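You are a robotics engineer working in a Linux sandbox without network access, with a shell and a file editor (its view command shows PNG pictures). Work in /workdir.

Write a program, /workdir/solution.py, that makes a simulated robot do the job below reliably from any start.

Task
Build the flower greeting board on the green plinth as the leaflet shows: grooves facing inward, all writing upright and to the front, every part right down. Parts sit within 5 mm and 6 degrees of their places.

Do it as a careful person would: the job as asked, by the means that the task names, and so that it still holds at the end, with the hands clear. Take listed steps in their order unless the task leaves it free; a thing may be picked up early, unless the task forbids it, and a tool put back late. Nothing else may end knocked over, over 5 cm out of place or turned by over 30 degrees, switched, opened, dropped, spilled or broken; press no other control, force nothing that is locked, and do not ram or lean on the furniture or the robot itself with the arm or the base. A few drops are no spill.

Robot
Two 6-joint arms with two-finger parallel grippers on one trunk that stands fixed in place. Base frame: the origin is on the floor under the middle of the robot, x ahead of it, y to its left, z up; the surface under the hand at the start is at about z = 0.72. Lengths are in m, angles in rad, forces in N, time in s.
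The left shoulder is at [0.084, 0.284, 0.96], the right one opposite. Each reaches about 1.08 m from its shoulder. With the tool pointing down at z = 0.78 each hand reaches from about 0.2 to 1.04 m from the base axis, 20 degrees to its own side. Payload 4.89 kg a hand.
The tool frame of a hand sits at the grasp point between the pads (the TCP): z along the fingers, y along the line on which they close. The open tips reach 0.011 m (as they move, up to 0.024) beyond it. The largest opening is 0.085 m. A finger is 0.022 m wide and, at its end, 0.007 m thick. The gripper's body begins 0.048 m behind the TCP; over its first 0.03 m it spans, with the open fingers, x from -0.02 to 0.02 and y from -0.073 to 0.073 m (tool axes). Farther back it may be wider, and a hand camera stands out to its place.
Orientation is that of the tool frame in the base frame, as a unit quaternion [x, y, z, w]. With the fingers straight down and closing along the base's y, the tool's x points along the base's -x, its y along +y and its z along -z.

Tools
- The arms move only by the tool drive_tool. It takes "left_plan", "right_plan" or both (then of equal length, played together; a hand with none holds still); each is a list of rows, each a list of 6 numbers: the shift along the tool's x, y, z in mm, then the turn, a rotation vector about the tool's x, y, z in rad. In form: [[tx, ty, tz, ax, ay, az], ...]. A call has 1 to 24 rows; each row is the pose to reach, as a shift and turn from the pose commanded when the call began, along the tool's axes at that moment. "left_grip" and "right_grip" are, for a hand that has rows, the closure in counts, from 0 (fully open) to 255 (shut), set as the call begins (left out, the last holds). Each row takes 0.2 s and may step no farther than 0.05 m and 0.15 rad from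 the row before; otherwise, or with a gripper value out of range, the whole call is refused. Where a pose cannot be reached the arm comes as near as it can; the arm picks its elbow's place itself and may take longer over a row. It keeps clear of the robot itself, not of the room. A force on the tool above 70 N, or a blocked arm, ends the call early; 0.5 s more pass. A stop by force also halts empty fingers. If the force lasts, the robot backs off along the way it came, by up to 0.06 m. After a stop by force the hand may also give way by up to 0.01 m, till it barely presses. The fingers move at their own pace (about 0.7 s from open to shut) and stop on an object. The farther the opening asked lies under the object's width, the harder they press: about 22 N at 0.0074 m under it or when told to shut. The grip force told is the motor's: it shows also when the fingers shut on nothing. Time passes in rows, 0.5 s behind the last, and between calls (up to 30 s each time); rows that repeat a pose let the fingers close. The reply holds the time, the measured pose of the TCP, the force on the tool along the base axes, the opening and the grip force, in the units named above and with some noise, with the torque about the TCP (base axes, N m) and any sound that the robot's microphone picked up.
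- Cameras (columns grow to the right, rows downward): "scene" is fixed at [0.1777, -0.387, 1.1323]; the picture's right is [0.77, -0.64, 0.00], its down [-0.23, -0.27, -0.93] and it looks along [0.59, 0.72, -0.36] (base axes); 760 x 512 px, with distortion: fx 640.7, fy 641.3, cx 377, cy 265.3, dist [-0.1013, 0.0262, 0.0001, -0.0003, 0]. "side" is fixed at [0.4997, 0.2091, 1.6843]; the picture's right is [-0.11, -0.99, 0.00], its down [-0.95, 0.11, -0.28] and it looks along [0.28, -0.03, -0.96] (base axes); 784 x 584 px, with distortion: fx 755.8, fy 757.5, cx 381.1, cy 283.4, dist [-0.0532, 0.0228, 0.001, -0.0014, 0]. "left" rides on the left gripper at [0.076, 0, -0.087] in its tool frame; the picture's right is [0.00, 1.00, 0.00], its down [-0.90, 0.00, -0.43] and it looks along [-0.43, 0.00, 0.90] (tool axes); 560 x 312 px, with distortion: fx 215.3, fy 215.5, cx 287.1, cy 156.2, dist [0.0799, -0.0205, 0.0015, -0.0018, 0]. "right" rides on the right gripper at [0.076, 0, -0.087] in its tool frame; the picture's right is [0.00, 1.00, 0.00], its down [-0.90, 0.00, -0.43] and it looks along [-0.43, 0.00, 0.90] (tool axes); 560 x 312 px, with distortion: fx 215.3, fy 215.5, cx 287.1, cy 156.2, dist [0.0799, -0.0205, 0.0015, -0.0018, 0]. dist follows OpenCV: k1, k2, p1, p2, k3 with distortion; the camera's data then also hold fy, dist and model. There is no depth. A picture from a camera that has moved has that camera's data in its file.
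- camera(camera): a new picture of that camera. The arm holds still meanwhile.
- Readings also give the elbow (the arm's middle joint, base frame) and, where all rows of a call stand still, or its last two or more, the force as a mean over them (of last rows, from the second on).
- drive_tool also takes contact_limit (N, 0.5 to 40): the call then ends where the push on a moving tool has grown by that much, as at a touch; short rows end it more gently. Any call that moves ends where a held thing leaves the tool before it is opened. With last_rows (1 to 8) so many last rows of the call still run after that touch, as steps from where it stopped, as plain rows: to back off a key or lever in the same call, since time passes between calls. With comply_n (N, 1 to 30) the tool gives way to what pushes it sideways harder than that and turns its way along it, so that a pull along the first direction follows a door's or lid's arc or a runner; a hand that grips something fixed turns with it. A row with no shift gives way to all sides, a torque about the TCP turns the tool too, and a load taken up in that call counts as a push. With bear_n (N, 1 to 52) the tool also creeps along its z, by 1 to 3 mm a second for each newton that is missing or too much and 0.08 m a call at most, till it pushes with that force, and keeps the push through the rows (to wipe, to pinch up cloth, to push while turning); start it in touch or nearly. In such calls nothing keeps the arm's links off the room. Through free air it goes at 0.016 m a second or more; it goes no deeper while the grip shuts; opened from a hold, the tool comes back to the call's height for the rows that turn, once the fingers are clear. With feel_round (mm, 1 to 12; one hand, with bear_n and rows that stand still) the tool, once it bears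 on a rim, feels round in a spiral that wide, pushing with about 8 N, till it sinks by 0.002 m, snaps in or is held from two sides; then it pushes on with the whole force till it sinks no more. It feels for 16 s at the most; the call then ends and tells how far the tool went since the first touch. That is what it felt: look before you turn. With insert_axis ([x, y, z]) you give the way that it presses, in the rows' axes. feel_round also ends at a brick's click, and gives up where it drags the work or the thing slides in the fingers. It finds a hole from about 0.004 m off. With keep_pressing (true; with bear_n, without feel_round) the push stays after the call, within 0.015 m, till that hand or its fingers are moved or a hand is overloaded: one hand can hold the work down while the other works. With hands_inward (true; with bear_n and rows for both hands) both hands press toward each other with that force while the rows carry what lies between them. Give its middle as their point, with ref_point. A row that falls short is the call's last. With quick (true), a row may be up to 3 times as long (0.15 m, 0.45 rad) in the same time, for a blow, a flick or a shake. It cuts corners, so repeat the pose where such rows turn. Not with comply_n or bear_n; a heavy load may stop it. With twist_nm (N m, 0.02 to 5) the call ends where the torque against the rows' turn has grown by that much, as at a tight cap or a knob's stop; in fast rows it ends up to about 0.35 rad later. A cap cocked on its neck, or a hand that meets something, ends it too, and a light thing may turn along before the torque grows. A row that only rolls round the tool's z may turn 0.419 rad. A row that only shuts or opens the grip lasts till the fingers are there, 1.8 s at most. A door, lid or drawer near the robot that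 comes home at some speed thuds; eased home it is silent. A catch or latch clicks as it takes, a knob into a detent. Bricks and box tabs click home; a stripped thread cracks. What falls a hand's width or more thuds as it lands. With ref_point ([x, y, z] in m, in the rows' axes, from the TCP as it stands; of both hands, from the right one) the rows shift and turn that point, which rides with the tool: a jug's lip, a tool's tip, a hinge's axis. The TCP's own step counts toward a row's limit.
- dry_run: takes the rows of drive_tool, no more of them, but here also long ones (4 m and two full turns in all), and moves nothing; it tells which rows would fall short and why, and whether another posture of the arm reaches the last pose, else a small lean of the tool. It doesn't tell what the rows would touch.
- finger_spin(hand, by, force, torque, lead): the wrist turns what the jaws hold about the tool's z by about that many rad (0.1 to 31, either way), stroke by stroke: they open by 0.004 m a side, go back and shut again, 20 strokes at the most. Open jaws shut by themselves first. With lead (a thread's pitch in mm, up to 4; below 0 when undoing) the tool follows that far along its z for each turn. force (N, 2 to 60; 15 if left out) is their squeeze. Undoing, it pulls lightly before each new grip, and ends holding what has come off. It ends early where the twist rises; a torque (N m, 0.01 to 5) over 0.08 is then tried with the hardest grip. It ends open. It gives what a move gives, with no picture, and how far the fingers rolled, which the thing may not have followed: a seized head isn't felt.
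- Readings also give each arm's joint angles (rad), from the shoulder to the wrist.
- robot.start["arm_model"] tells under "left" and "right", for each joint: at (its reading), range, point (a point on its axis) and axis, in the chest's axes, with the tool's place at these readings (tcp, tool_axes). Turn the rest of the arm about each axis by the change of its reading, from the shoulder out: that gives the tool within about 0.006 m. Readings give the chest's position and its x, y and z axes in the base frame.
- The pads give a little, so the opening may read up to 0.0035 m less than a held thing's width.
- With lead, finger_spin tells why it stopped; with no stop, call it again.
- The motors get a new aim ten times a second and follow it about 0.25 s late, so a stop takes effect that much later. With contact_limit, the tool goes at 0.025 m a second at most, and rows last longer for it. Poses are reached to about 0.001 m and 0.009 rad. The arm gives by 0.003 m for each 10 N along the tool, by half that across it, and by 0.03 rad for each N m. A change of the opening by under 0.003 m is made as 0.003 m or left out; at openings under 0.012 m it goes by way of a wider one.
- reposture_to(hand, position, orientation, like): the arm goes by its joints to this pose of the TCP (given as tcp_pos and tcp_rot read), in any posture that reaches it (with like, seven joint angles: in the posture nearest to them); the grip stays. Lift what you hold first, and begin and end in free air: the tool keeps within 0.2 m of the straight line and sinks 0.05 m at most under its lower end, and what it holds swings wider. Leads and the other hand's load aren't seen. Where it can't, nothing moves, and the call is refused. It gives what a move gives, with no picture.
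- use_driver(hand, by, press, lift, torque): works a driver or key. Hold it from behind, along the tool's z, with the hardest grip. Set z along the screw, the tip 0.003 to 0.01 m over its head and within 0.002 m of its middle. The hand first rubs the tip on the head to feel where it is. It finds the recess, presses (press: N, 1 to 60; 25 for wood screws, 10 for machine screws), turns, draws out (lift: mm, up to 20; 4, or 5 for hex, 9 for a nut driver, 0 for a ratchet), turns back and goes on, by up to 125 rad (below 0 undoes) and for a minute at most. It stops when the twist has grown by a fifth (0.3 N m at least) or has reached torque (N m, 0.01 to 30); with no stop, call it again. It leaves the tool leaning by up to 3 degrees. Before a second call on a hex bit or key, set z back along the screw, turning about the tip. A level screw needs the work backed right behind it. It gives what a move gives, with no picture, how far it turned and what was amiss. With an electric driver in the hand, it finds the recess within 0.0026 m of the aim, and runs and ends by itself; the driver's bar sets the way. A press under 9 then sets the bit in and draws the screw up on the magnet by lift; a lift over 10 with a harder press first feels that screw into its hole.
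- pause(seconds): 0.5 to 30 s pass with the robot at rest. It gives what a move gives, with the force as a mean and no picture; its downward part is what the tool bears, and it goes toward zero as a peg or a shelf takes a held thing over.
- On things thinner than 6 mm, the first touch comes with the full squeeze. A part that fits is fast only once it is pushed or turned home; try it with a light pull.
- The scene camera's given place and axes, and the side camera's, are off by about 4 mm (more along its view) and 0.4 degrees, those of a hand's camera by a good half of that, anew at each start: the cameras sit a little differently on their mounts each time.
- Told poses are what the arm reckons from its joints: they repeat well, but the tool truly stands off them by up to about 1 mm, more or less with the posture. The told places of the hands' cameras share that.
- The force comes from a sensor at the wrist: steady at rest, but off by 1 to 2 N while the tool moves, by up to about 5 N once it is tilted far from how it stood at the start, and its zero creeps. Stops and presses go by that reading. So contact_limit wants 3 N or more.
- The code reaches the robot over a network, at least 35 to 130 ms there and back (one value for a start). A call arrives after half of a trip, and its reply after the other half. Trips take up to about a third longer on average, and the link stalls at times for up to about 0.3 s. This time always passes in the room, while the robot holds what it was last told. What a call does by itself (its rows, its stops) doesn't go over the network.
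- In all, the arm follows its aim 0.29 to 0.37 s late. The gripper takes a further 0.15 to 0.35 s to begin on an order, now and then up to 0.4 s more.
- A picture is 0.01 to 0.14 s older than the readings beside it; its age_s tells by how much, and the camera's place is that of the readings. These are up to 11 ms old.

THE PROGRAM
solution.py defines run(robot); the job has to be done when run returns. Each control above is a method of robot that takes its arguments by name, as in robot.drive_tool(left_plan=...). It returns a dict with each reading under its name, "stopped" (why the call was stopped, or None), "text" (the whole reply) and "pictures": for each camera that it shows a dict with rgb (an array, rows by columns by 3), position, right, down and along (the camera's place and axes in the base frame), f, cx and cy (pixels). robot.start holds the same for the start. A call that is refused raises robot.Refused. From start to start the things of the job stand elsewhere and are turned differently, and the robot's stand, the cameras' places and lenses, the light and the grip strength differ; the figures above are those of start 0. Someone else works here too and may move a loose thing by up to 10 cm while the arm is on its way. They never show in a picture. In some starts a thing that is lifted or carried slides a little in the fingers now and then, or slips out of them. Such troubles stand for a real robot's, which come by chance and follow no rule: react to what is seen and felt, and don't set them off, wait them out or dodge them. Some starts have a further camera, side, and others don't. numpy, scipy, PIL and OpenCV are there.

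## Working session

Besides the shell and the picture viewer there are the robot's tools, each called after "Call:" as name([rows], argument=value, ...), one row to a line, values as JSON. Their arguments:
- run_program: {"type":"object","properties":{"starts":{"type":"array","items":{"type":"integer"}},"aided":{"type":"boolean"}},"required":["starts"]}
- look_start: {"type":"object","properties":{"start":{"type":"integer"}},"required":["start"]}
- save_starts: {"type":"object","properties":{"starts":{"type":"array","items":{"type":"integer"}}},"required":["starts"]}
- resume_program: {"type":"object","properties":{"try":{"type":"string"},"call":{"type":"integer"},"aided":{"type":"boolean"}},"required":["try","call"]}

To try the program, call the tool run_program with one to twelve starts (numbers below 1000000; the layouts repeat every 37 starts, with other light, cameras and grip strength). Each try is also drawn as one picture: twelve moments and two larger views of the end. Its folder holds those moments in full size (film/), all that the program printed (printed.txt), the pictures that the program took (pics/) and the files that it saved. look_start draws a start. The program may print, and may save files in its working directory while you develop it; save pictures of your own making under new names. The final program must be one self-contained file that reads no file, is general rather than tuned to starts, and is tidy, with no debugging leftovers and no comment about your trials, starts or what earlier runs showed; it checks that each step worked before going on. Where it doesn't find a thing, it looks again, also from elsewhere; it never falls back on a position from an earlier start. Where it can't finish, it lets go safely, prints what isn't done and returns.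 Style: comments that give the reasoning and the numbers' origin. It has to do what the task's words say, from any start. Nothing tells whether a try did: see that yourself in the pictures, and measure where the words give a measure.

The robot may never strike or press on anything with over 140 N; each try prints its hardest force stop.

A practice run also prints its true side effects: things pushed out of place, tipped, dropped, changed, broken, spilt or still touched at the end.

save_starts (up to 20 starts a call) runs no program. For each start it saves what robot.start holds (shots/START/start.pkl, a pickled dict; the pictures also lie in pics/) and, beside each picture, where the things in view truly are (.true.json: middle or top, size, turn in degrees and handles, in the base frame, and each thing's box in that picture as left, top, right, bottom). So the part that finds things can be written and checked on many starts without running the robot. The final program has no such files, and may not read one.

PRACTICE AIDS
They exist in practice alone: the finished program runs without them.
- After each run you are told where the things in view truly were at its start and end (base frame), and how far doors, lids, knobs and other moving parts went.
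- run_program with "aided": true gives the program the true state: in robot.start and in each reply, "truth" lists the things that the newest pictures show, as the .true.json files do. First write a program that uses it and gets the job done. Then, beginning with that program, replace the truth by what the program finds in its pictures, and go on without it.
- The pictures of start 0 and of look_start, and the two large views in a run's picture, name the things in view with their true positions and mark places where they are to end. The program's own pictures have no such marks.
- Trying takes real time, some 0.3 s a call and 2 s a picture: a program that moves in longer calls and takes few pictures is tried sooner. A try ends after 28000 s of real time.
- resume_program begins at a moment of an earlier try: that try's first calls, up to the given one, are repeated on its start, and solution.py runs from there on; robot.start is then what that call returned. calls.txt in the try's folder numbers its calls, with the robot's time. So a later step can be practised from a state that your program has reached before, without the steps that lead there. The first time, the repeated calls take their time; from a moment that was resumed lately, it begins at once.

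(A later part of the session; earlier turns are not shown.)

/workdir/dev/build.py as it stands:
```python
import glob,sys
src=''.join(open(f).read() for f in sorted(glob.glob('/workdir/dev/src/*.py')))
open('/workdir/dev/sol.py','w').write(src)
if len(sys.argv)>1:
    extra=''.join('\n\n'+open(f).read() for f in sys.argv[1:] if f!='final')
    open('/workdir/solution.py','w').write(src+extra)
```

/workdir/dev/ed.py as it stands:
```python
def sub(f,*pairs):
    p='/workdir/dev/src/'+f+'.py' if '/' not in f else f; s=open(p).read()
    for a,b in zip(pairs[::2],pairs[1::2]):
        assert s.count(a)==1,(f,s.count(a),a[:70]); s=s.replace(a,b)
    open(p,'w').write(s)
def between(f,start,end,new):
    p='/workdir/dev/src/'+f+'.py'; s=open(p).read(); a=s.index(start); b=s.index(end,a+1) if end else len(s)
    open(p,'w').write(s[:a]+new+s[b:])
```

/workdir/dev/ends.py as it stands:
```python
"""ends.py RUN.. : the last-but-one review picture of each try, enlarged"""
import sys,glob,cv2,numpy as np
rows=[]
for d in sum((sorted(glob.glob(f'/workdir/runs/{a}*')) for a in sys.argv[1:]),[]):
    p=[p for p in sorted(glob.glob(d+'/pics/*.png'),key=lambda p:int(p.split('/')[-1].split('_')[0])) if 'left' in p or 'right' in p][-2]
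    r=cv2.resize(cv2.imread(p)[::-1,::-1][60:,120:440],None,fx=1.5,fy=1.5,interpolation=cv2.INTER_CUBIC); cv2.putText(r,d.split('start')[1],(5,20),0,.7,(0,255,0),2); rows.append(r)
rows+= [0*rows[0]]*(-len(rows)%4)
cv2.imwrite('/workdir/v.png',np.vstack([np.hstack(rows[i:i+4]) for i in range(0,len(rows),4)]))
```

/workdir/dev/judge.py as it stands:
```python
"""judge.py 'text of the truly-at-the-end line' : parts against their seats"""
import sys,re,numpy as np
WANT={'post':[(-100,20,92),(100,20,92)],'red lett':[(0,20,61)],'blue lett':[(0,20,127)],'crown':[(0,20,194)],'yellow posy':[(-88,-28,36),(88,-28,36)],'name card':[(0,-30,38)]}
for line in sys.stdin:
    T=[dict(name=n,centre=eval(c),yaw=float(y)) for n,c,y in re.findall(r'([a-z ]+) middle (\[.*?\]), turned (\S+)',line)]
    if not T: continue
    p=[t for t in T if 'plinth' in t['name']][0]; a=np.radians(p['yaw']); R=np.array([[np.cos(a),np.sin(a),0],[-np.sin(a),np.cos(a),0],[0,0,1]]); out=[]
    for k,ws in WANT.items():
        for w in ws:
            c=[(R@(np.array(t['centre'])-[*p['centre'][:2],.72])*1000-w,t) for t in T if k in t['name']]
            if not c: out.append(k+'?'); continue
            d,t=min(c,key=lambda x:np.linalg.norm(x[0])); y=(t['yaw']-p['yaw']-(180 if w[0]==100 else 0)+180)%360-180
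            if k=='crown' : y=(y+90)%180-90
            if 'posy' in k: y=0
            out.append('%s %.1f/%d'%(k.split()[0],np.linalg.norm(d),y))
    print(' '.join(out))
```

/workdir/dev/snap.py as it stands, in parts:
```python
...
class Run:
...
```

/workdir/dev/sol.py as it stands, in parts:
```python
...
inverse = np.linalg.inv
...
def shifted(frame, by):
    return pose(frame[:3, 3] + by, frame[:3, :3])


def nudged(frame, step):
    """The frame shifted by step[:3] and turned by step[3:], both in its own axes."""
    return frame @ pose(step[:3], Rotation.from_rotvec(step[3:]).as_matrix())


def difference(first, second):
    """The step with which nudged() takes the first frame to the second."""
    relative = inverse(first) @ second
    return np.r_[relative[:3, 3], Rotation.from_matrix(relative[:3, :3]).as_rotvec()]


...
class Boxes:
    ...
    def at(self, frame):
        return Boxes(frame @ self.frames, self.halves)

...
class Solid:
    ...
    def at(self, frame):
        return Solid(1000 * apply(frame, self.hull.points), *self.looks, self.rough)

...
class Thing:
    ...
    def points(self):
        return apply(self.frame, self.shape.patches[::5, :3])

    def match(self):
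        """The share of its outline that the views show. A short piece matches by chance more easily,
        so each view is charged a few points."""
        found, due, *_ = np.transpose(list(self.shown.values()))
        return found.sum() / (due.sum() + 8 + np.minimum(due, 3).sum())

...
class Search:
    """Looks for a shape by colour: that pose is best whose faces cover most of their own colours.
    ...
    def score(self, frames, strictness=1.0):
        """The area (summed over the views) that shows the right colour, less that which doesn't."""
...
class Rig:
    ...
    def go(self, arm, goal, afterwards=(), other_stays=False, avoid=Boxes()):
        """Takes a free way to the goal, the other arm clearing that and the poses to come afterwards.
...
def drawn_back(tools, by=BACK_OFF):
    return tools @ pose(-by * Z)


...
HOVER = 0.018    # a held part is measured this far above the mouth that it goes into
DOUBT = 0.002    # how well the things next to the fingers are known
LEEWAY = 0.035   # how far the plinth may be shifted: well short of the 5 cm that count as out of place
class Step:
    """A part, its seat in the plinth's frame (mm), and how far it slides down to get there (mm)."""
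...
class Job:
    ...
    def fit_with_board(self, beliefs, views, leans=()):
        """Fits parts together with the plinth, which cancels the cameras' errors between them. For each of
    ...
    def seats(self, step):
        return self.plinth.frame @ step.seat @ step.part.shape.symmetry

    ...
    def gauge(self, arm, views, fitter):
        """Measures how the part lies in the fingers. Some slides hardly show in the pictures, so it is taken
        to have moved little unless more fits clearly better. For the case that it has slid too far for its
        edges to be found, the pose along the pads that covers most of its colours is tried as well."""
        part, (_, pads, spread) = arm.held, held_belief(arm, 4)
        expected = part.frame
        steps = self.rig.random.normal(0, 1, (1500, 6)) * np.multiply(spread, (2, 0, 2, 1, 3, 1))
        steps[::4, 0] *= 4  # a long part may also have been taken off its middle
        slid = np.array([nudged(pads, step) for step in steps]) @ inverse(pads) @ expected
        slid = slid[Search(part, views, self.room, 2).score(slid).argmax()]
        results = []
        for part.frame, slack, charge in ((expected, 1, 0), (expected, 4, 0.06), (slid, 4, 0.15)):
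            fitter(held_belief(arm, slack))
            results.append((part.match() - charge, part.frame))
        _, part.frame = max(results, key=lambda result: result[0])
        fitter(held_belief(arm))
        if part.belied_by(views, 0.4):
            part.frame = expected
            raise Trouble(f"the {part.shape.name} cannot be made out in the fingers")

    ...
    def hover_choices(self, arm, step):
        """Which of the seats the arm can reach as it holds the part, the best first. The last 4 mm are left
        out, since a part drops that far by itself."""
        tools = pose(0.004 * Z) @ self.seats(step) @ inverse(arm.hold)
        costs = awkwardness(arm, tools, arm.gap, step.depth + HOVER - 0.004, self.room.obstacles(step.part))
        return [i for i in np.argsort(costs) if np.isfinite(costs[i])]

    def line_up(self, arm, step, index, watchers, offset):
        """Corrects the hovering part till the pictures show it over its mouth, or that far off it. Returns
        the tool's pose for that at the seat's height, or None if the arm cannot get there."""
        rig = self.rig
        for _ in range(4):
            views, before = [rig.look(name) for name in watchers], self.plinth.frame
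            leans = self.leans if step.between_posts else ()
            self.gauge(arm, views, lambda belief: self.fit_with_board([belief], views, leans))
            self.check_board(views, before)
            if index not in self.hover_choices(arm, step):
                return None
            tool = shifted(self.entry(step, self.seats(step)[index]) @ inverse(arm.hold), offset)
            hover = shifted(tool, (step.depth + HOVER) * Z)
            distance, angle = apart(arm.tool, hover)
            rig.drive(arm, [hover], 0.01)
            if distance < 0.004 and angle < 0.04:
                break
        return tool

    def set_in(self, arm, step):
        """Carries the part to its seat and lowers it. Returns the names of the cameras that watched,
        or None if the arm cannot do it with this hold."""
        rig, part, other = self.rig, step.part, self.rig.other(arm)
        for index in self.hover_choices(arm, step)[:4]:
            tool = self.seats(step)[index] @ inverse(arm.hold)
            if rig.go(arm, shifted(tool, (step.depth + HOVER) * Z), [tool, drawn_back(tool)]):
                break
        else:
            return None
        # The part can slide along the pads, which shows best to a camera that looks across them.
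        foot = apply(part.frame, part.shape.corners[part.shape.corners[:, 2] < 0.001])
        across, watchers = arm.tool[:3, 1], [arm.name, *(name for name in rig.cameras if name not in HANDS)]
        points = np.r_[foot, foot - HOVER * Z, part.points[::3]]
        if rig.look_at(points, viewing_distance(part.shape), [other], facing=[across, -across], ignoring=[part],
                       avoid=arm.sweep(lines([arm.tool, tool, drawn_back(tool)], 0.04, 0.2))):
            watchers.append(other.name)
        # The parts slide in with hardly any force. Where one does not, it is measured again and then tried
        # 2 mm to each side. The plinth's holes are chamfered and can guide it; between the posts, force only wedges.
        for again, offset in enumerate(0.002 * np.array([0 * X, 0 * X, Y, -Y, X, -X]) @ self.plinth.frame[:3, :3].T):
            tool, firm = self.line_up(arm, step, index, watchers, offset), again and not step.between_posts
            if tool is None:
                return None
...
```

View /workdir/v.png

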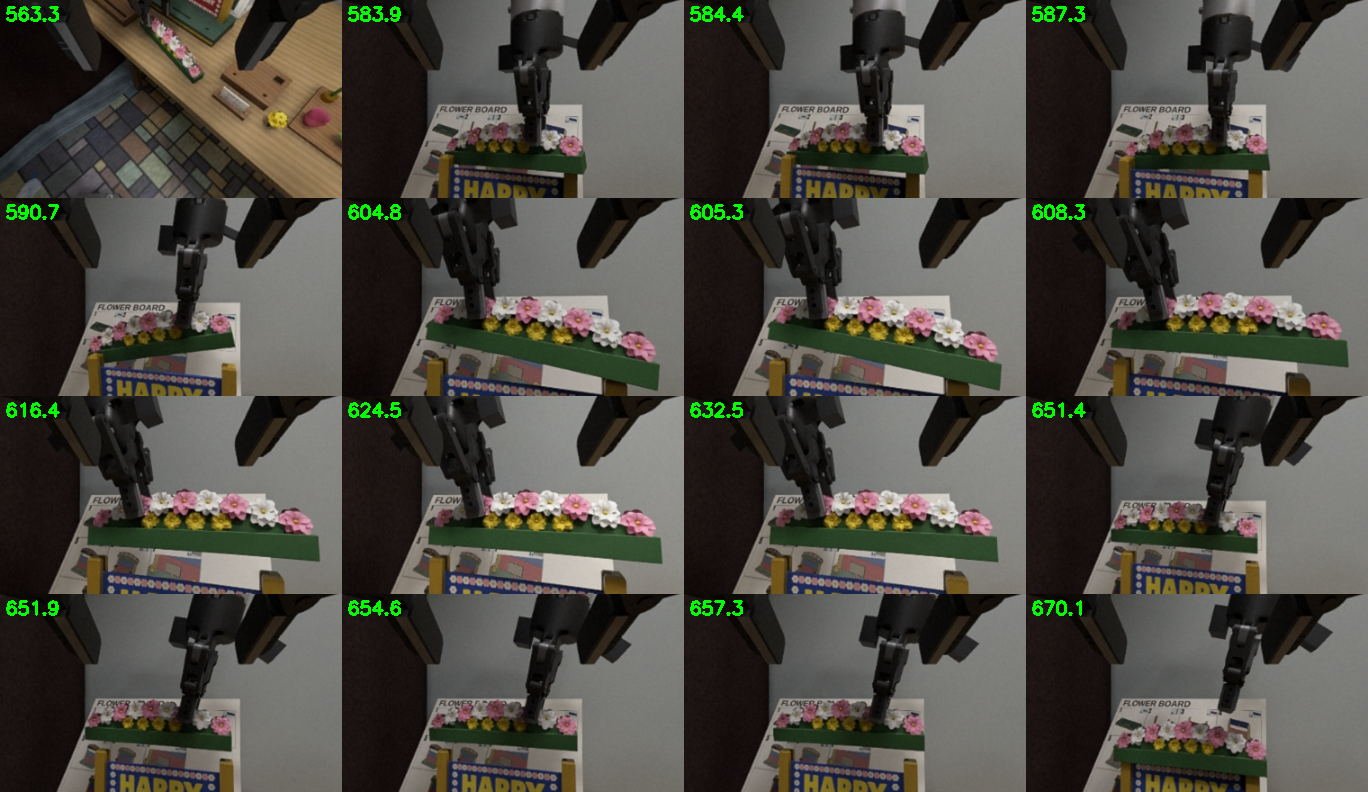

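```bash
cd /workdir/dev; export PYTHONPATH=.:$PYTHONPATH; python - <<'E'
from ed import *
sub('90_job',
'''DOUBT = 0.002 ''','''SAG = 0.025      # it arrives higher by this much, as far as it may have slid down in the fingers on the way
DOUBT = 0.002 ''',
'''        for index in self.hover_choices(arm, step)[:4]:
            tool = self.seats(step)[index] @ inverse(arm.hold)
            if rig.go(arm, shifted(tool, (step.depth + HOVER) * Z), [tool, drawn_back(tool)]):
''','''        for index, height in itertools.product(self.hover_choices(arm, step)[:4], (HOVER + SAG, HOVER)):
            tool = self.seats(step)[index] @ inverse(arm.hold)
            if rig.go(arm, shifted(tool, (step.depth + height) * Z), [tool, drawn_back(tool)]):
''',
'''        points = np.r_[foot, foot - HOVER * Z, part.points[::3]]
''','''        points = np.r_[foot, foot - HOVER * Z, part.points[::3]] - (height - HOVER) * Z
''',
'''        rig = self.rig
        for _ in range(4):
            views, before''','''        rig = self.rig
        for _ in range(5):
            views, before''',
'''        expected = part.frame
        steps = self.rig.random.normal(0, 1, (1500, 6)) * np.multiply(spread, (2, 0, 2, 1, 3, 1))
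        steps[::4, 0] *= 4  # a long part may also have been taken off its middle
        slid = np.array([nudged(pads, step) for step in steps]) @ inverse(pads) @ expected
        slid = slid[Search(part, views, self.room, 2).score(slid).argmax()]
''','''        expected, slid, search = part.frame, part.frame, Search(part, views, self.room, 2)
        for count, narrowing in ((1500, 1), (600, 0.35)):
            steps = self.rig.random.normal(0, narrowing, (count, 6)) * np.multiply(spread, (2, 0, 2.5, 1, 3, 1))
            steps[::4, 0] *= 4  # a long part may also have been taken off its middle
            tried = np.array([nudged(pads, step) for step in steps]) @ inverse(pads) @ slid
            slid = tried[search.score(tried).argmax()]
''')
E
cp sol.py sol_old.py; cp good_12of12.py sol.py; cat > t_g.py <<'E'
from snap import *
import time,sys
R=Run('044_start220'); ok=0; t0=time.process_time()
for seed in range(12):
    job,(arm,views)=R.at(310,'gauge'); job.rig.random=np.random.default_rng(seed); h=arm.hold; S.Step.false_alarms=0
    try:
        job.gauge(arm,views,lambda b: job.fit_with_board([b],views,job.leans)); print('%.2f'%arm.held.match(),(S.difference(h,arm.hold)*1e3).round()[[0,2,4]],end='; ')
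    except S.Trouble as t: print('X',end='; ')
print('\ncpu',(time.process_time()-t0)/12)
E
python t_g.py; python build.py; python t_g.py
```

```text
0.81 [  1. -17. -67.]; 0.81 [  1. -17. -67.]; 0.81 [  1. -17. -67.]; 0.81 [  1. -17. -67.]; X; 0.81 [  1. -17. -67.]; 0.81 [  1. -17. -67.]; 0.81 [  1. -17. -67.]; X; 0.81 [  1. -17. -67.]; 0.81 [  1. -17. -67.]; 0.81 [  1. -17. -67.]; 
cpu 1.5314145132499999
0.80 [  1. -17. -67.]; 0.81 [  1. -17. -67.]; 0.81 [  1. -17. -67.]; 0.81 [  1. -17. -67.]; 0.81 [  1. -17. -67.]; 0.81 [  1. -17. -67.]; 0.81 [  1. -17. -67.]; 0.81 [  1. -17. -67.]; 0.81 [  1. -17. -67.]; 0.81 [  1. -17. -67.]; 0.81 [  1. -17. -67.]; 0.81 [  1. -17. -67.]; 
cpu 1.5886889394166668
```

```bash
cd /workdir/dev; export PYTHONPATH=.:$PYTHONPATH OMP_NUM_THREADS=1; rm -f sol_old.py; (timeout 540 python t_sim.py plain 23 29 9 16 20 22 24 26 28 > s1.txt 2>&1 &) ; timeout 540 python t_sim.py plain 35 32 10 30 31 33 34 36 18 > s2.txt 2>&1; sleep 20; cat s1.txt s2.txt | cut -c1-150; python build.py final; python lint.py; awk 'length>120' ../solution.py | head -3
```

```text
23 r7/18 r0/18 r7/5 r0/5 r0/32 r30/34 r22/34 r7/64>l91/3>r47/64
29 l7/18 l0/18 l7/5 l7/5 l0/32 l29/34 l22/34 l22/64 PUSHED[ 35. -20.]
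9 r7/18 r0/18 r22/5 r14/5 r0/32 l37/34 l22/34 l26/64
16 l0/18 l0/18 l7/5 l7/5 l0/32 l22/34 l22/34 r22/64
20 l0/18 l7/18 l7/5 l7/5 l0/32 r30/34 l22/34 r22/64
22 l7/18 l7/18 l7/5 l0/5 l0/32 l22/34 r22/34 l26/64
24 l0/18 l0/18 l7/5 l0/5 l0/32 r22/34 l22/34 r22/64
26 l0/18 l0/18 l7/5 l7/5 l0/32 l22/34 l22/34 r22/64
28 l7/18 l0/18 l7/5 l7/5 l0/32 r22/34 r22/34 r22/64
35 r0/18 r0/18 r7/5 r0/5 r0/32 r30/34 r22/34 r7/64>l91/3>r72/64 PUSHED[35. -6.]
32 r0/18 r0/18 r7/5 r0/5 r0/32 r22/34>blind r22/34 r18/64>l92/3>r52/64>blind
10 r14/18 r0/18 r22/5 r14/5 r0/32 r30/34 r22/34 r26/64
30 l0/18 l0/18 l7/5 l7/5 l0/32 l22/34 l22/34 r22/64
31 l7/18 l0/18 l7/5 l7/5 l0/32 r22/34 l22/34 r22/64
33 l0/18 l0/18 l7/5 l0/5 l0/32 r37/34 r22/34 r22/64
34 l0/18 r0/18 l7/5 l7/5 l0/32 r30/34 r22/34 r22/64
36 l0/18 l7/18 l7/5 l7/5 l0/32 l22/34 l22/34 r22/64
18 l0/18 l7/18 l7/5 l0/5 l0/32 l22/34 l22/34 r22/64
unused top run
unused local side_scores score
```

Call:
run_program(starts=[14021,15045,16016,17000])

```text
start 14021: the program ran to its end; ended at 1014 s after 467 calls; force stops 0; side effects: none; picture: runs/049_start14021/film.png
truly, at the start (base frame, m): green plinth middle [0.589, -0.532, 0.734], turned 50.0 degrees; red lettered panel middle [0.653, -0.221, 0.759], turned -135.0 degrees; blue lettered panel middle [0.698, -0.266, 0.759], turned -135.0 degrees; gold grooved post middle [0.439, -0.601, 0.812], turned 135.0 degrees; yellow posy middle [0.458, -0.51, 0.748], turned 28.0 degrees; gold grooved post middle [0.382, -0.657, 0.812], turned 135.0 degrees; yellow posy middle [0.246, -0.624, 0.748], turned -43.0 degrees; pink flower crown middle [0.47, -0.371, 0.751], turned 50.0 degrees; white name card middle [0.329, -0.548, 0.745], turned -135.0 degrees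; cream light bud middle [0.225, -0.875, 0.752], turned -135.0 degrees; rose lamp leaflet middle [0.335, -1.056, 0.853], turned -135.0 degrees; round lamp base middle [0.114, -0.947, 0.745], turned -135.0 degrees; wide red petal cup middle [0.281, -0.818, 0.747], turned -135.0 degrees; pale green calyx middle [0.165, -0.818, 0.738], turned -135.0 degrees; sleeve with two leaves middle [0.227, -0.757, 0.747], turned -135.0 degrees; white battery with a red end middle [0.053, -0.824, 0.733], turned -135.0 degrees
truly, at the end (base frame, m): green plinth middle [0.589, -0.532, 0.734], turned 50.0 degrees; red lettered panel middle [0.573, -0.52, 0.781], turned 50.0 degrees; blue lettered panel middle [0.573, -0.52, 0.847], turned 50.0 degrees; gold grooved post middle [0.509, -0.596, 0.812], turned 50.0 degrees; yellow posy middle [0.554, -0.618, 0.756], turned -110.0 degrees; gold grooved post middle [0.638, -0.443, 0.812], turned -130.0 degrees; yellow posy middle [0.667, -0.483, 0.756], turned -39.0 degrees; pink flower crown middle [0.574, -0.52, 0.914], turned -130.0 degrees; flower board leaflet middle [0.841, -0.56, 0.853], turned -135.0 degrees
The board is built.

start 15045: the program ran to its end; ended at 990 s after 464 calls; force stops 0; side effects: none; picture: runs/049_start15045/film.png
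truly, at the start (base frame, m): green plinth middle [0.656, -0.453, 0.734], turned 59.0 degrees; red lettered panel middle [0.653, -0.221, 0.759], turned -135.0 degrees; blue lettered panel middle [0.698, -0.266, 0.759], turned -135.0 degrees; gold grooved post middle [0.439, -0.601, 0.812], turned 135.0 degrees; yellow posy middle [0.415, -0.537, 0.748], turned 114.0 degrees; gold grooved post middle [0.382, -0.657, 0.812], turned 135.0 degrees; yellow posy middle [0.522, -0.593, 0.748], turned 177.0 degrees; pink flower crown middle [0.444, -0.413, 0.751], turned -133.0 degrees; white name card middle [0.329, -0.548, 0.745], turned -135.0 degrees; stem with a brass nut middle [0.343, -0.756, 0.772], turned -135.0 degrees; wide red petal cup middle [0.281, -0.818, 0.747], turned -135.0 degrees; sleeve with two leaves middle [0.227, -0.757, 0.747], turned -135.0 degrees; narrow pink petal cup middle [0.285, -0.698, 0.749], turned -135.0 degrees; cream light bud middle [0.225, -0.875, 0.752], turned -135.0 degrees; pale green calyx middle [0.165, -0.818, 0.738], turned -135.0 degrees; rose lamp leaflet middle [0.335, -1.056, 0.853], turned -135.0 degrees
truly, at the end (base frame, m): green plinth middle [0.655, -0.452, 0.734], turned 59.0 degrees; red lettered panel middle [0.638, -0.442, 0.781], turned 59.0 degrees; blue lettered panel middle [0.638, -0.442, 0.847], turned 59.0 degrees; gold grooved post middle [0.586, -0.527, 0.812], turned 59.0 degrees; yellow posy middle [0.633, -0.542, 0.756], turned 49.0 degrees; gold grooved post middle [0.69, -0.357, 0.812], turned -121.0 degrees; yellow posy middle [0.725, -0.391, 0.756], turned -72.0 degrees; pink flower crown middle [0.638, -0.442, 0.914], turned -121.0 degrees; flower board leaflet middle [0.819, -0.581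, 0.853], turned -136.0 degrees
The board is built.

start 16016: the program ran to its end; ended at 869 s after 442 calls; force stops 0; side effects: none; picture: runs/049_start16016/film.png
truly, at the start (base frame, m): green plinth middle [0.648, -0.469, 0.734], turned -131.0 degrees; red lettered panel middle [0.653, -0.221, 0.759], turned -135.0 degrees; blue lettered panel middle [0.698, -0.266, 0.759], turned -135.0 degrees; gold grooved post middle [0.439, -0.601, 0.812], turned 135.0 degrees; yellow posy middle [0.467, -0.752, 0.748], turned 18.0 degrees; gold grooved post middle [0.382, -0.657, 0.812], turned 135.0 degrees; yellow posy middle [0.51, -0.452, 0.748], turned 33.0 degrees; pink flower crown middle [0.448, -0.409, 0.751], turned -145.0 degrees; white name card middle [0.329, -0.548, 0.745], turned -135.0 degrees; narrow pink petal cup middle [0.285, -0.698, 0.749], turned -135.0 degrees; stem with a brass nut middle [0.343, -0.756, 0.772], turned -135.0 degrees; sleeve with two leaves middle [0.227, -0.757, 0.747], turned -135.0 degrees; wide red petal cup middle [0.281, -0.818, 0.747], turned -135.0 degrees
truly, at the end (base frame, m): green plinth middle [0.648, -0.469, 0.734], turned -131.0 degrees; red lettered panel middle [0.663, -0.482, 0.781], turned -132.0 degrees; blue lettered panel middle [0.664, -0.481, 0.847], turned -131.0 degrees; gold grooved post middle [0.596, -0.557, 0.812], turned 49.0 degrees; yellow posy middle [0.569, -0.516, 0.756], turned 71.0 degrees; gold grooved post middle [0.729, -0.407, 0.812], turned -131.0 degrees; yellow posy middle [0.685, -0.384, 0.756], turned 12.0 degrees; pink flower crown middle [0.663, -0.482, 0.914], turned 48.0 degrees; white name card middle [0.626, -0.449, 0.758], turned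 -132.0 degrees; flower board leaflet middle [0.834, -0.55, 0.853], turned -133.0 degrees
The board is built.

start 17000: the program ran to its end; ended at 801 s after 425 calls; force stops 0; side effects: none; picture: runs/049_start17000/film.png
truly, at the start (base frame, m): green plinth middle [0.767, 0.129, 0.734], turned -83.0 degrees; red lettered panel middle [0.618, 0.355, 0.759], turned -90.0 degrees; blue lettered panel middle [0.682, 0.355, 0.759], turned -90.0 degrees; gold grooved post middle [0.735, -0.065, 0.812], turned -180.0 degrees; yellow posy middle [0.853, -0.054, 0.748], turned -13.0 degrees; gold grooved post middle [0.735, -0.145, 0.812], turned -180.0 degrees; yellow posy middle [0.684, -0.188, 0.748], turned -113.0 degrees; pink flower crown middle [0.625, 0.081, 0.751], turned 85.0 degrees; white name card middle [0.62, -0.105, 0.745], turned -90.0 degrees; narrow pink petal cup middle [0.695, -0.242, 0.749], turned -90.0 degrees; sleeve with two leaves middle [0.695, -0.325, 0.747], turned -90.0 degrees; pale green calyx middle [0.695, -0.412, 0.738], turned -90.0 degrees; flower board leaflet middle [0.978, 0.232, 0.853], turned -87.0 degrees; stem with a brass nut middle [0.777, -0.242, 0.772], turned -90.0 degrees; wide red petal cup middle [0.777, -0.33, 0.747], turned -90.0 degrees; white battery with a red end middle [0.62, -0.495, 0.733], turned -90.0 degrees
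truly, at the end (base frame, m): green plinth middle [0.767, 0.129, 0.734], turned -83.0 degrees; red lettered panel middle [0.786, 0.132, 0.781], turned -83.0 degrees; blue lettered panel middle [0.786, 0.132, 0.847], turned -83.0 degrees; gold grooved post middle [0.799, 0.032, 0.812], turned 97.0 degrees; yellow posy middle [0.75, 0.038, 0.756], turned -61.0 degrees; gold grooved post middle [0.774, 0.231, 0.812], turned -83.0 degrees; yellow posy middle [0.728, 0.213, 0.756], turned -15.0 degrees; pink flower crown middle [0.787, 0.131, 0.914], turned 97.0 degrees; white name card middle [0.737, 0.125, 0.758], turned -83.0 degrees; narrow pink petal cup middle [0.695, -0.242, 0.749], turned -90.0 degrees; sleeve with two leaves middle [0.695, -0.325, 0.747], turned -90.0 degrees; stem with a brass nut middle [0.777, -0.242, 0.772], turned -90.0 degrees
The board is built.
```

```bash
cd /workdir/dev; cmp ../solution.py ../runs/049_start17000/solution.py && echo same; python judge.py <<'E'
green plinth middle [0.589, -0.532, 0.734], turned 50.0 degrees; red lettered panel middle [0.573, -0.52, 0.781], turned 50.0 degrees; blue lettered panel middle [0.573, -0.52, 0.847], turned 50.0 degrees; gold grooved post middle [0.509, -0.596, 0.812], turned 50.0 degrees; yellow posy middle [0.554, -0.618, 0.756], turned -110.0 degrees; gold grooved post middle [0.638, -0.443, 0.812], turned -130.0 degrees; yellow posy middle [0.667, -0.483, 0.756], turned -39.0 degrees; pink flower crown middle [0.574, -0.52, 0.914], turned -130.0 degrees
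green plinth middle [0.655, -0.452, 0.734], turned 59.0 degrees; red lettered panel middle [0.638, -0.442, 0.781], turned 59.0 degrees; blue lettered panel middle [0.638, -0.442, 0.847], turned 59.0 degrees; gold grooved post middle [0.586, -0.527, 0.812], turned 59.0 degrees; yellow posy middle [0.633, -0.542, 0.756], turned 49.0 degrees; gold grooved post middle [0.69, -0.357, 0.812], turned -121.0 degrees; yellow posy middle [0.725, -0.391, 0.756], turned -72.0 degrees; pink flower crown middle [0.638, -0.442, 0.914], turned -121.0 degrees
green plinth middle [0.648, -0.469, 0.734], turned -131.0 degrees; red lettered panel middle [0.663, -0.482, 0.781], turned -132.0 degrees; blue lettered panel middle [0.664, -0.481, 0.847], turned -131.0 degrees; gold grooved post middle [0.596, -0.557, 0.812], turned 49.0 degrees; yellow posy middle [0.569, -0.516, 0.756], turned 71.0 degrees; gold grooved post middle [0.729, -0.407, 0.812], turned -131.0 degrees; yellow posy middle [0.685, -0.384, 0.756], turned 12.0 degrees; pink flower crown middle [0.663, -0.482, 0.914], turned 48.0 degrees; white name card middle [0.626, -0.449, 0.758], turned -132.0 degrees
green plinth middle [0.767, 0.129, 0.734], turned -83.0 degrees; red lettered panel middle [0.786, 0.132, 0.781], turned -83.0 degrees; blue lettered panel middle [0.786, 0.132, 0.847], turned -83.0 degrees; gold grooved post middle [0.799, 0.032, 0.812], turned 97.0 degrees; yellow posy middle [0.75, 0.038, 0.756], turned -61.0 degrees; gold grooved post middle [0.774, 0.231, 0.812], turned -83.0 degrees; yellow posy middle [0.728, 0.213, 0.756], turned -15.0 degrees; pink flower crown middle [0.787, 0.131, 0.914], turned 97.0 degrees; white name card middle [0.737, 0.125, 0.758], turned -83.0 degrees
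E
python ends.py 049
```

```text
same
post 0.5/0 post 0.5/0 red 1.1/0 blue 1.1/0 crown 0.9/0 yellow 0.6/0 yellow 0.4/0 name card?
post 0.5/0 post 1.2/0 red 0.3/0 blue 0.3/0 crown 0.3/0 yellow 0.7/0 yellow 0.7/0 name card?
post 0.5/0 post 1.6/0 red 0.2/-1 blue 1.4/0 crown 0.2/-1 yellow 0.5/0 yellow 1.1/0 name 0.7/-1
post 0.7/0 post 0.2/0 red 1.0/0 blue 1.0/0 crown 0.5/0 yellow 0.5/0 yellow 0.3/0 name 0.4/0
```

View /workdir/v.png

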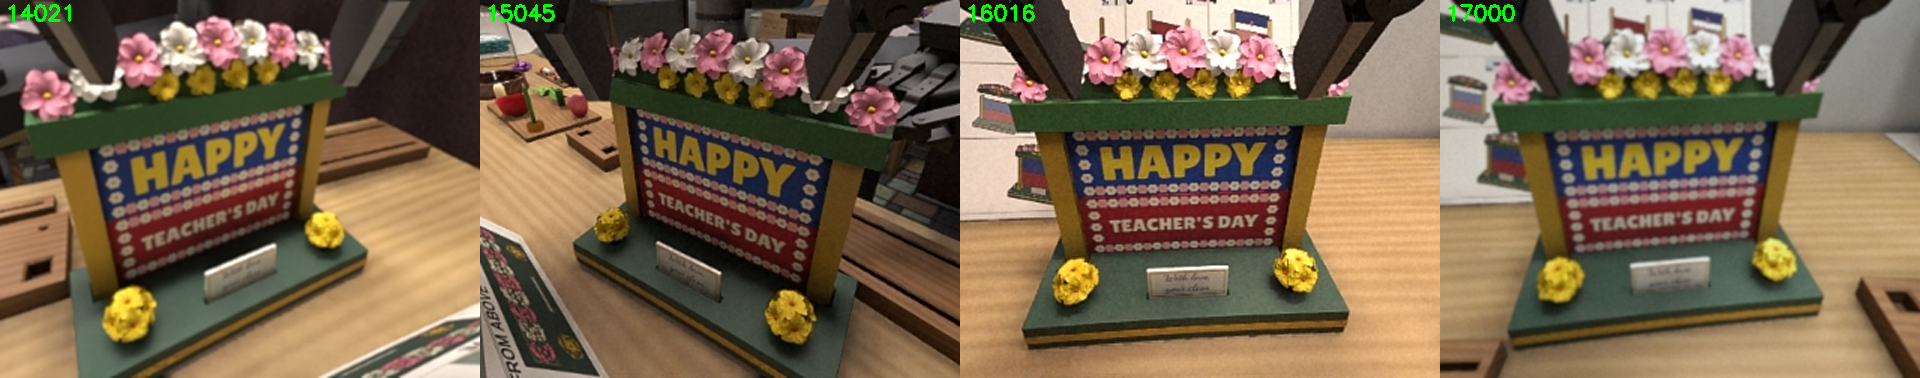

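Call:
run_program(starts=[18011,19028,20020,21030])

```text
start 18011: the program ran to its end; ended at 935 s after 450 calls; force stops 0; side effects: none; picture: runs/050_start18011/film.png
truly, at the start (base frame, m): green plinth middle [0.797, 0.325, 0.734], turned 96.0 degrees; red lettered panel middle [0.618, 0.455, 0.759], turned -90.0 degrees; blue lettered panel middle [0.682, 0.455, 0.759], turned -90.0 degrees; gold grooved post middle [0.735, 0.035, 0.812], turned -180.0 degrees; yellow posy middle [0.828, 0.116, 0.748], turned 124.0 degrees; gold grooved post middle [0.735, -0.045, 0.812], turned -180.0 degrees; yellow posy middle [0.782, -0.023, 0.748], turned 47.0 degrees; pink flower crown middle [0.64, 0.201, 0.751], turned -98.0 degrees; white name card middle [0.62, -0.005, 0.745], turned -90.0 degrees; narrow pink petal cup middle [0.695, -0.142, 0.749], turned -90.0 degrees; sleeve with two leaves middle [0.695, -0.225, 0.747], turned -90.0 degrees; stem with a brass nut middle [0.777, -0.142, 0.772], turned -90.0 degrees; wide red petal cup middle [0.777, -0.23, 0.747], turned -90.0 degrees; pale green calyx middle [0.695, -0.312, 0.738], turned -90.0 degrees; flower board leaflet middle [0.975, 0.366, 0.853], turned -90.0 degrees; cream light bud middle [0.777, -0.31, 0.752], turned -90.0 degrees
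truly, at the end (base frame, m): green plinth middle [0.758, 0.325, 0.734], turned 79.0 degrees; red lettered panel middle [0.738, 0.329, 0.781], turned 78.0 degrees; blue lettered panel middle [0.738, 0.33, 0.847], turned 79.0 degrees; gold grooved post middle [0.718, 0.231, 0.812], turned 79.0 degrees; yellow posy middle [0.767, 0.233, 0.756], turned -140.0 degrees; gold grooved post middle [0.758, 0.427, 0.812], turned -102.0 degrees; yellow posy middle [0.803, 0.406, 0.756], turned -178.0 degrees; pink flower crown middle [0.738, 0.329, 0.914], turned 78.0 degrees; white name card middle [0.787, 0.319, 0.758], turned 79.0 degrees; narrow pink petal cup middle [0.695, -0.142, 0.749], turned -90.0 degrees; sleeve with two leaves middle [0.695, -0.225, 0.747], turned -90.0 degrees
The board is built.

start 19028: the program ran to its end; ended at 863 s after 432 calls; force stops 0; side effects: none; picture: runs/050_start19028/film.png
truly, at the start (base frame, m): green plinth middle [0.886, -0.212, 0.734], turned -137.0 degrees; red lettered panel middle [0.9, 0.027, 0.759], turned -135.0 degrees; blue lettered panel middle [0.945, -0.019, 0.759], turned -135.0 degrees; gold grooved post middle [0.686, -0.353, 0.812], turned 135.0 degrees; yellow posy middle [0.656, -0.15, 0.748], turned 33.0 degrees; gold grooved post middle [0.629, -0.41, 0.812], turned 135.0 degrees; yellow posy middle [0.756, -0.37, 0.748], turned -13.0 degrees; pink flower crown middle [0.731, -0.185, 0.751], turned -123.0 degrees; white name card middle [0.576, -0.3, 0.745], turned -135.0 degrees; stem with a brass nut middle [0.591, -0.508, 0.772], turned -135.0 degrees; narrow pink petal cup middle [0.533, -0.45, 0.749], turned -135.0 degrees; sleeve with two leaves middle [0.474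, -0.509, 0.747], turned -135.0 degrees; wide red petal cup middle [0.528, -0.57, 0.747], turned -135.0 degrees; cream light bud middle [0.472, -0.627, 0.752], turned -135.0 degrees; pale green calyx middle [0.412, -0.571, 0.738], turned -135.0 degrees; rose lamp leaflet middle [0.583, -0.808, 0.853], turned -135.0 degrees
truly, at the end (base frame, m): green plinth middle [0.886, -0.212, 0.734], turned -137.0 degrees; red lettered panel middle [0.899, -0.226, 0.781], turned -137.0 degrees; blue lettered panel middle [0.9, -0.226, 0.847], turned -137.0 degrees; gold grooved post middle [0.972, -0.158, 0.812], turned -137.0 degrees; yellow posy middle [0.931, -0.131, 0.756], turned 95.0 degrees; gold grooved post middle [0.826, -0.294, 0.812], turned 43.0 degrees; yellow posy middle [0.802, -0.251, 0.756], turned -56.0 degrees; pink flower crown middle [0.899, -0.226, 0.914], turned 43.0 degrees; white name card middle [0.865, -0.189, 0.758], turned -137.0 degrees; narrow pink petal cup middle [0.533, -0.45, 0.749], turned -135.0 degrees; stem with a brass nut middle [0.591, -0.508, 0.772], turned -135.0 degrees; sleeve with two leaves middle [0.474, -0.509, 0.747], turned -135.0 degrees; wide red petal cup middle [0.528, -0.57, 0.747], turned -135.0 degrees; pale green calyx middle [0.412, -0.571, 0.738], turned -135.0 degrees; cream light bud middle [0.472, -0.627, 0.752], turned -135.0 degrees; flower board leaflet middle [1.084, -0.289, 0.853], turned -131.0 degrees
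The board is built.

start 20020: the program ran to its end; ended at 1236 s after 579 calls; force stops 0; side effects: none; picture: runs/050_start20020/film.png
truly, at the start (base frame, m): green plinth middle [0.789, 0.151, 0.734], turned -90.0 degrees; red lettered panel middle [0.618, 0.355, 0.759], turned -90.0 degrees; blue lettered panel middle [0.682, 0.355, 0.759], turned -90.0 degrees; gold grooved post middle [0.735, -0.065, 0.812], turned -180.0 degrees; yellow posy middle [0.909, -0.047, 0.748], turned 65.0 degrees; gold grooved post middle [0.735, -0.145, 0.812], turned -180.0 degrees; yellow posy middle [0.841, -0.101, 0.748], turned 46.0 degrees; pink flower crown middle [0.634, 0.076, 0.751], turned 106.0 degrees; white name card middle [0.62, -0.105, 0.745], turned -90.0 degrees; narrow pink petal cup middle [0.695, -0.242, 0.749], turned -90.0 degrees; sleeve with two leaves middle [0.695, -0.325, 0.747], turned -90.0 degrees; stem with a brass nut middle [0.777, -0.242, 0.772], turned -90.0 degrees; wide red petal cup middle [0.777, -0.33, 0.747], turned -90.0 degrees; pale green calyx middle [0.695, -0.412, 0.738], turned -90.0 degrees; cream light bud middle [0.777, -0.41, 0.752], turned -90.0 degrees; white battery with a red end middle [0.62, -0.495, 0.733], turned -90.0 degrees
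truly, at the end (base frame, m): green plinth middle [0.789, 0.151, 0.734], turned -90.0 degrees; red lettered panel middle [0.809, 0.151, 0.781], turned -90.0 degrees; blue lettered panel middle [0.808, 0.15, 0.847], turned -90.0 degrees; gold grooved post middle [0.809, 0.251, 0.812], turned -90.0 degrees; yellow posy middle [0.76, 0.064, 0.756], turned 122.0 degrees; gold grooved post middle [0.808, 0.051, 0.812], turned 90.0 degrees; yellow posy middle [0.761, 0.239, 0.756], turned -5.0 degrees; pink flower crown middle [0.809, 0.151, 0.914], turned -90.0 degrees; white name card middle [0.759, 0.151, 0.758], turned -90.0 degrees; narrow pink petal cup middle [0.695, -0.242, 0.749], turned -90.0 degrees; sleeve with two leaves middle [0.695, -0.325, 0.747], turned -90.0 degrees; stem with a brass nut middle [0.777, -0.242, 0.772], turned -90.0 degrees; flower board leaflet middle [0.958, 0.248, 0.853], turned -91.0 degrees
the crown slipped out of the left hand; trying again
the crown slipped out of the left hand; trying again
no hand could take the crown where it was; trying again
The board is built.

start 21030: the program ran to its end; ended at 832 s after 423 calls; force stops 0; side effects: none; picture: runs/050_start21030/film.png
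truly, at the start (base frame, m): green plinth middle [0.77, 0.164, 0.734], turned -99.0 degrees; red lettered panel middle [0.618, 0.355, 0.759], turned -90.0 degrees; blue lettered panel middle [0.682, 0.355, 0.759], turned -90.0 degrees; gold grooved post middle [0.735, -0.065, 0.812], turned -180.0 degrees; yellow posy middle [0.803, -0.083, 0.748], turned 57.0 degrees; gold grooved post middle [0.735, -0.145, 0.812], turned -180.0 degrees; yellow posy middle [0.809, -0.171, 0.748], turned -100.0 degrees; pink flower crown middle [0.629, 0.116, 0.751], turned -90.0 degrees; white name card middle [0.62, -0.105, 0.745], turned -90.0 degrees; narrow pink petal cup middle [0.695, -0.242, 0.749], turned -90.0 degrees; sleeve with two leaves middle [0.695, -0.325, 0.747], turned -90.0 degrees; stem with a brass nut middle [0.777, -0.242, 0.772], turned -90.0 degrees; pale green calyx middle [0.695, -0.412, 0.738], turned -90.0 degrees; flower board leaflet middle [0.97, 0.212, 0.853], turned -92.0 degrees; wide red petal cup middle [0.777, -0.33, 0.747], turned -90.0 degrees; white battery with a red end middle [0.62, -0.495, 0.733], turned -90.0 degrees
truly, at the end (base frame, m): green plinth middle [0.77, 0.164, 0.734], turned -99.0 degrees; red lettered panel middle [0.789, 0.161, 0.781], turned -99.0 degrees; blue lettered panel middle [0.789, 0.161, 0.847], turned -99.0 degrees; gold grooved post middle [0.806, 0.259, 0.812], turned -99.0 degrees; yellow posy middle [0.728, 0.082, 0.756], turned 61.0 degrees; gold grooved post middle [0.773, 0.062, 0.812], turned 81.0 degrees; yellow posy middle [0.757, 0.255, 0.756], turned 23.0 degrees; pink flower crown middle [0.789, 0.161, 0.914], turned -99.0 degrees; white name card middle [0.741, 0.169, 0.758], turned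 -99.0 degrees; narrow pink petal cup middle [0.695, -0.242, 0.749], turned -90.0 degrees
The board is built.
```

```bash
cd /workdir/dev; python judge.py <<'E'
green plinth middle [0.758, 0.325, 0.734], turned 79.0 degrees; red lettered panel middle [0.738, 0.329, 0.781], turned 78.0 degrees; blue lettered panel middle [0.738, 0.33, 0.847], turned 79.0 degrees; gold grooved post middle [0.718, 0.231, 0.812], turned 79.0 degrees; yellow posy middle [0.767, 0.233, 0.756], turned -140.0 degrees; gold grooved post middle [0.758, 0.427, 0.812], turned -102.0 degrees; yellow posy middle [0.803, 0.406, 0.756], turned -178.0 degrees; pink flower crown middle [0.738, 0.329, 0.914], turned 78.0 degrees; white name card middle [0.787, 0.319, 0.758], turned 79.0 degrees
green plinth middle [0.886, -0.212, 0.734], turned -137.0 degrees; red lettered panel middle [0.899, -0.226, 0.781], turned -137.0 degrees; blue lettered panel middle [0.9, -0.226, 0.847], turned -137.0 degrees; gold grooved post middle [0.972, -0.158, 0.812], turned -137.0 degrees; yellow posy middle [0.931, -0.131, 0.756], turned 95.0 degrees; gold grooved post middle [0.826, -0.294, 0.812], turned 43.0 degrees; yellow posy middle [0.802, -0.251, 0.756], turned -56.0 degrees; pink flower crown middle [0.899, -0.226, 0.914], turned 43.0 degrees; white name card middle [0.865, -0.189, 0.758], turned -137.0 degrees
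green plinth middle [0.789, 0.151, 0.734], turned -90.0 degrees; red lettered panel middle [0.809, 0.151, 0.781], turned -90.0 degrees; blue lettered panel middle [0.808, 0.15, 0.847], turned -90.0 degrees; gold grooved post middle [0.809, 0.251, 0.812], turned -90.0 degrees; yellow posy middle [0.76, 0.064, 0.756], turned 122.0 degrees; gold grooved post middle [0.808, 0.051, 0.812], turned 90.0 degrees; yellow posy middle [0.761, 0.239, 0.756], turned -5.0 degrees; pink flower crown middle [0.809, 0.151, 0.914], turned -90.0 degrees; white name card middle [0.759, 0.151, 0.758], turned -90.0 degrees
green plinth middle [0.77, 0.164, 0.734], turned -99.0 degrees; red lettered panel middle [0.789, 0.161, 0.781], turned -99.0 degrees; blue lettered panel middle [0.789, 0.161, 0.847], turned -99.0 degrees; gold grooved post middle [0.806, 0.259, 0.812], turned -99.0 degrees; yellow posy middle [0.728, 0.082, 0.756], turned 61.0 degrees; gold grooved post middle [0.773, 0.062, 0.812], turned 81.0 degrees; yellow posy middle [0.757, 0.255, 0.756], turned 23.0 degrees; pink flower crown middle [0.789, 0.161, 0.914], turned -99.0 degrees; white name card middle [0.741, 0.169, 0.758], turned -99.0 degrees
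E
python ends.py 050
```

```text
post 1.3/0 post 0.6/-1 red 0.4/-1 blue 1.2/0 crown 0.4/-1 yellow 1.7/0 yellow 0.7/0 name 0.5/0
post 0.9/0 post 1.0/0 red 0.9/0 blue 0.7/0 crown 0.9/0 yellow 0.6/0 yellow 0.8/0 name 1.2/0
post 0.0/0 post 1.0/0 red 0.0/0 blue 1.4/0 crown 0.0/0 yellow 0.0/0 yellow 1.4/0 name 0.0/0
post 0.9/0 post 1.1/0 red 0.8/0 blue 0.8/0 crown 0.8/0 yellow 0.9/0 yellow 0.8/0 name 0.7/0
```

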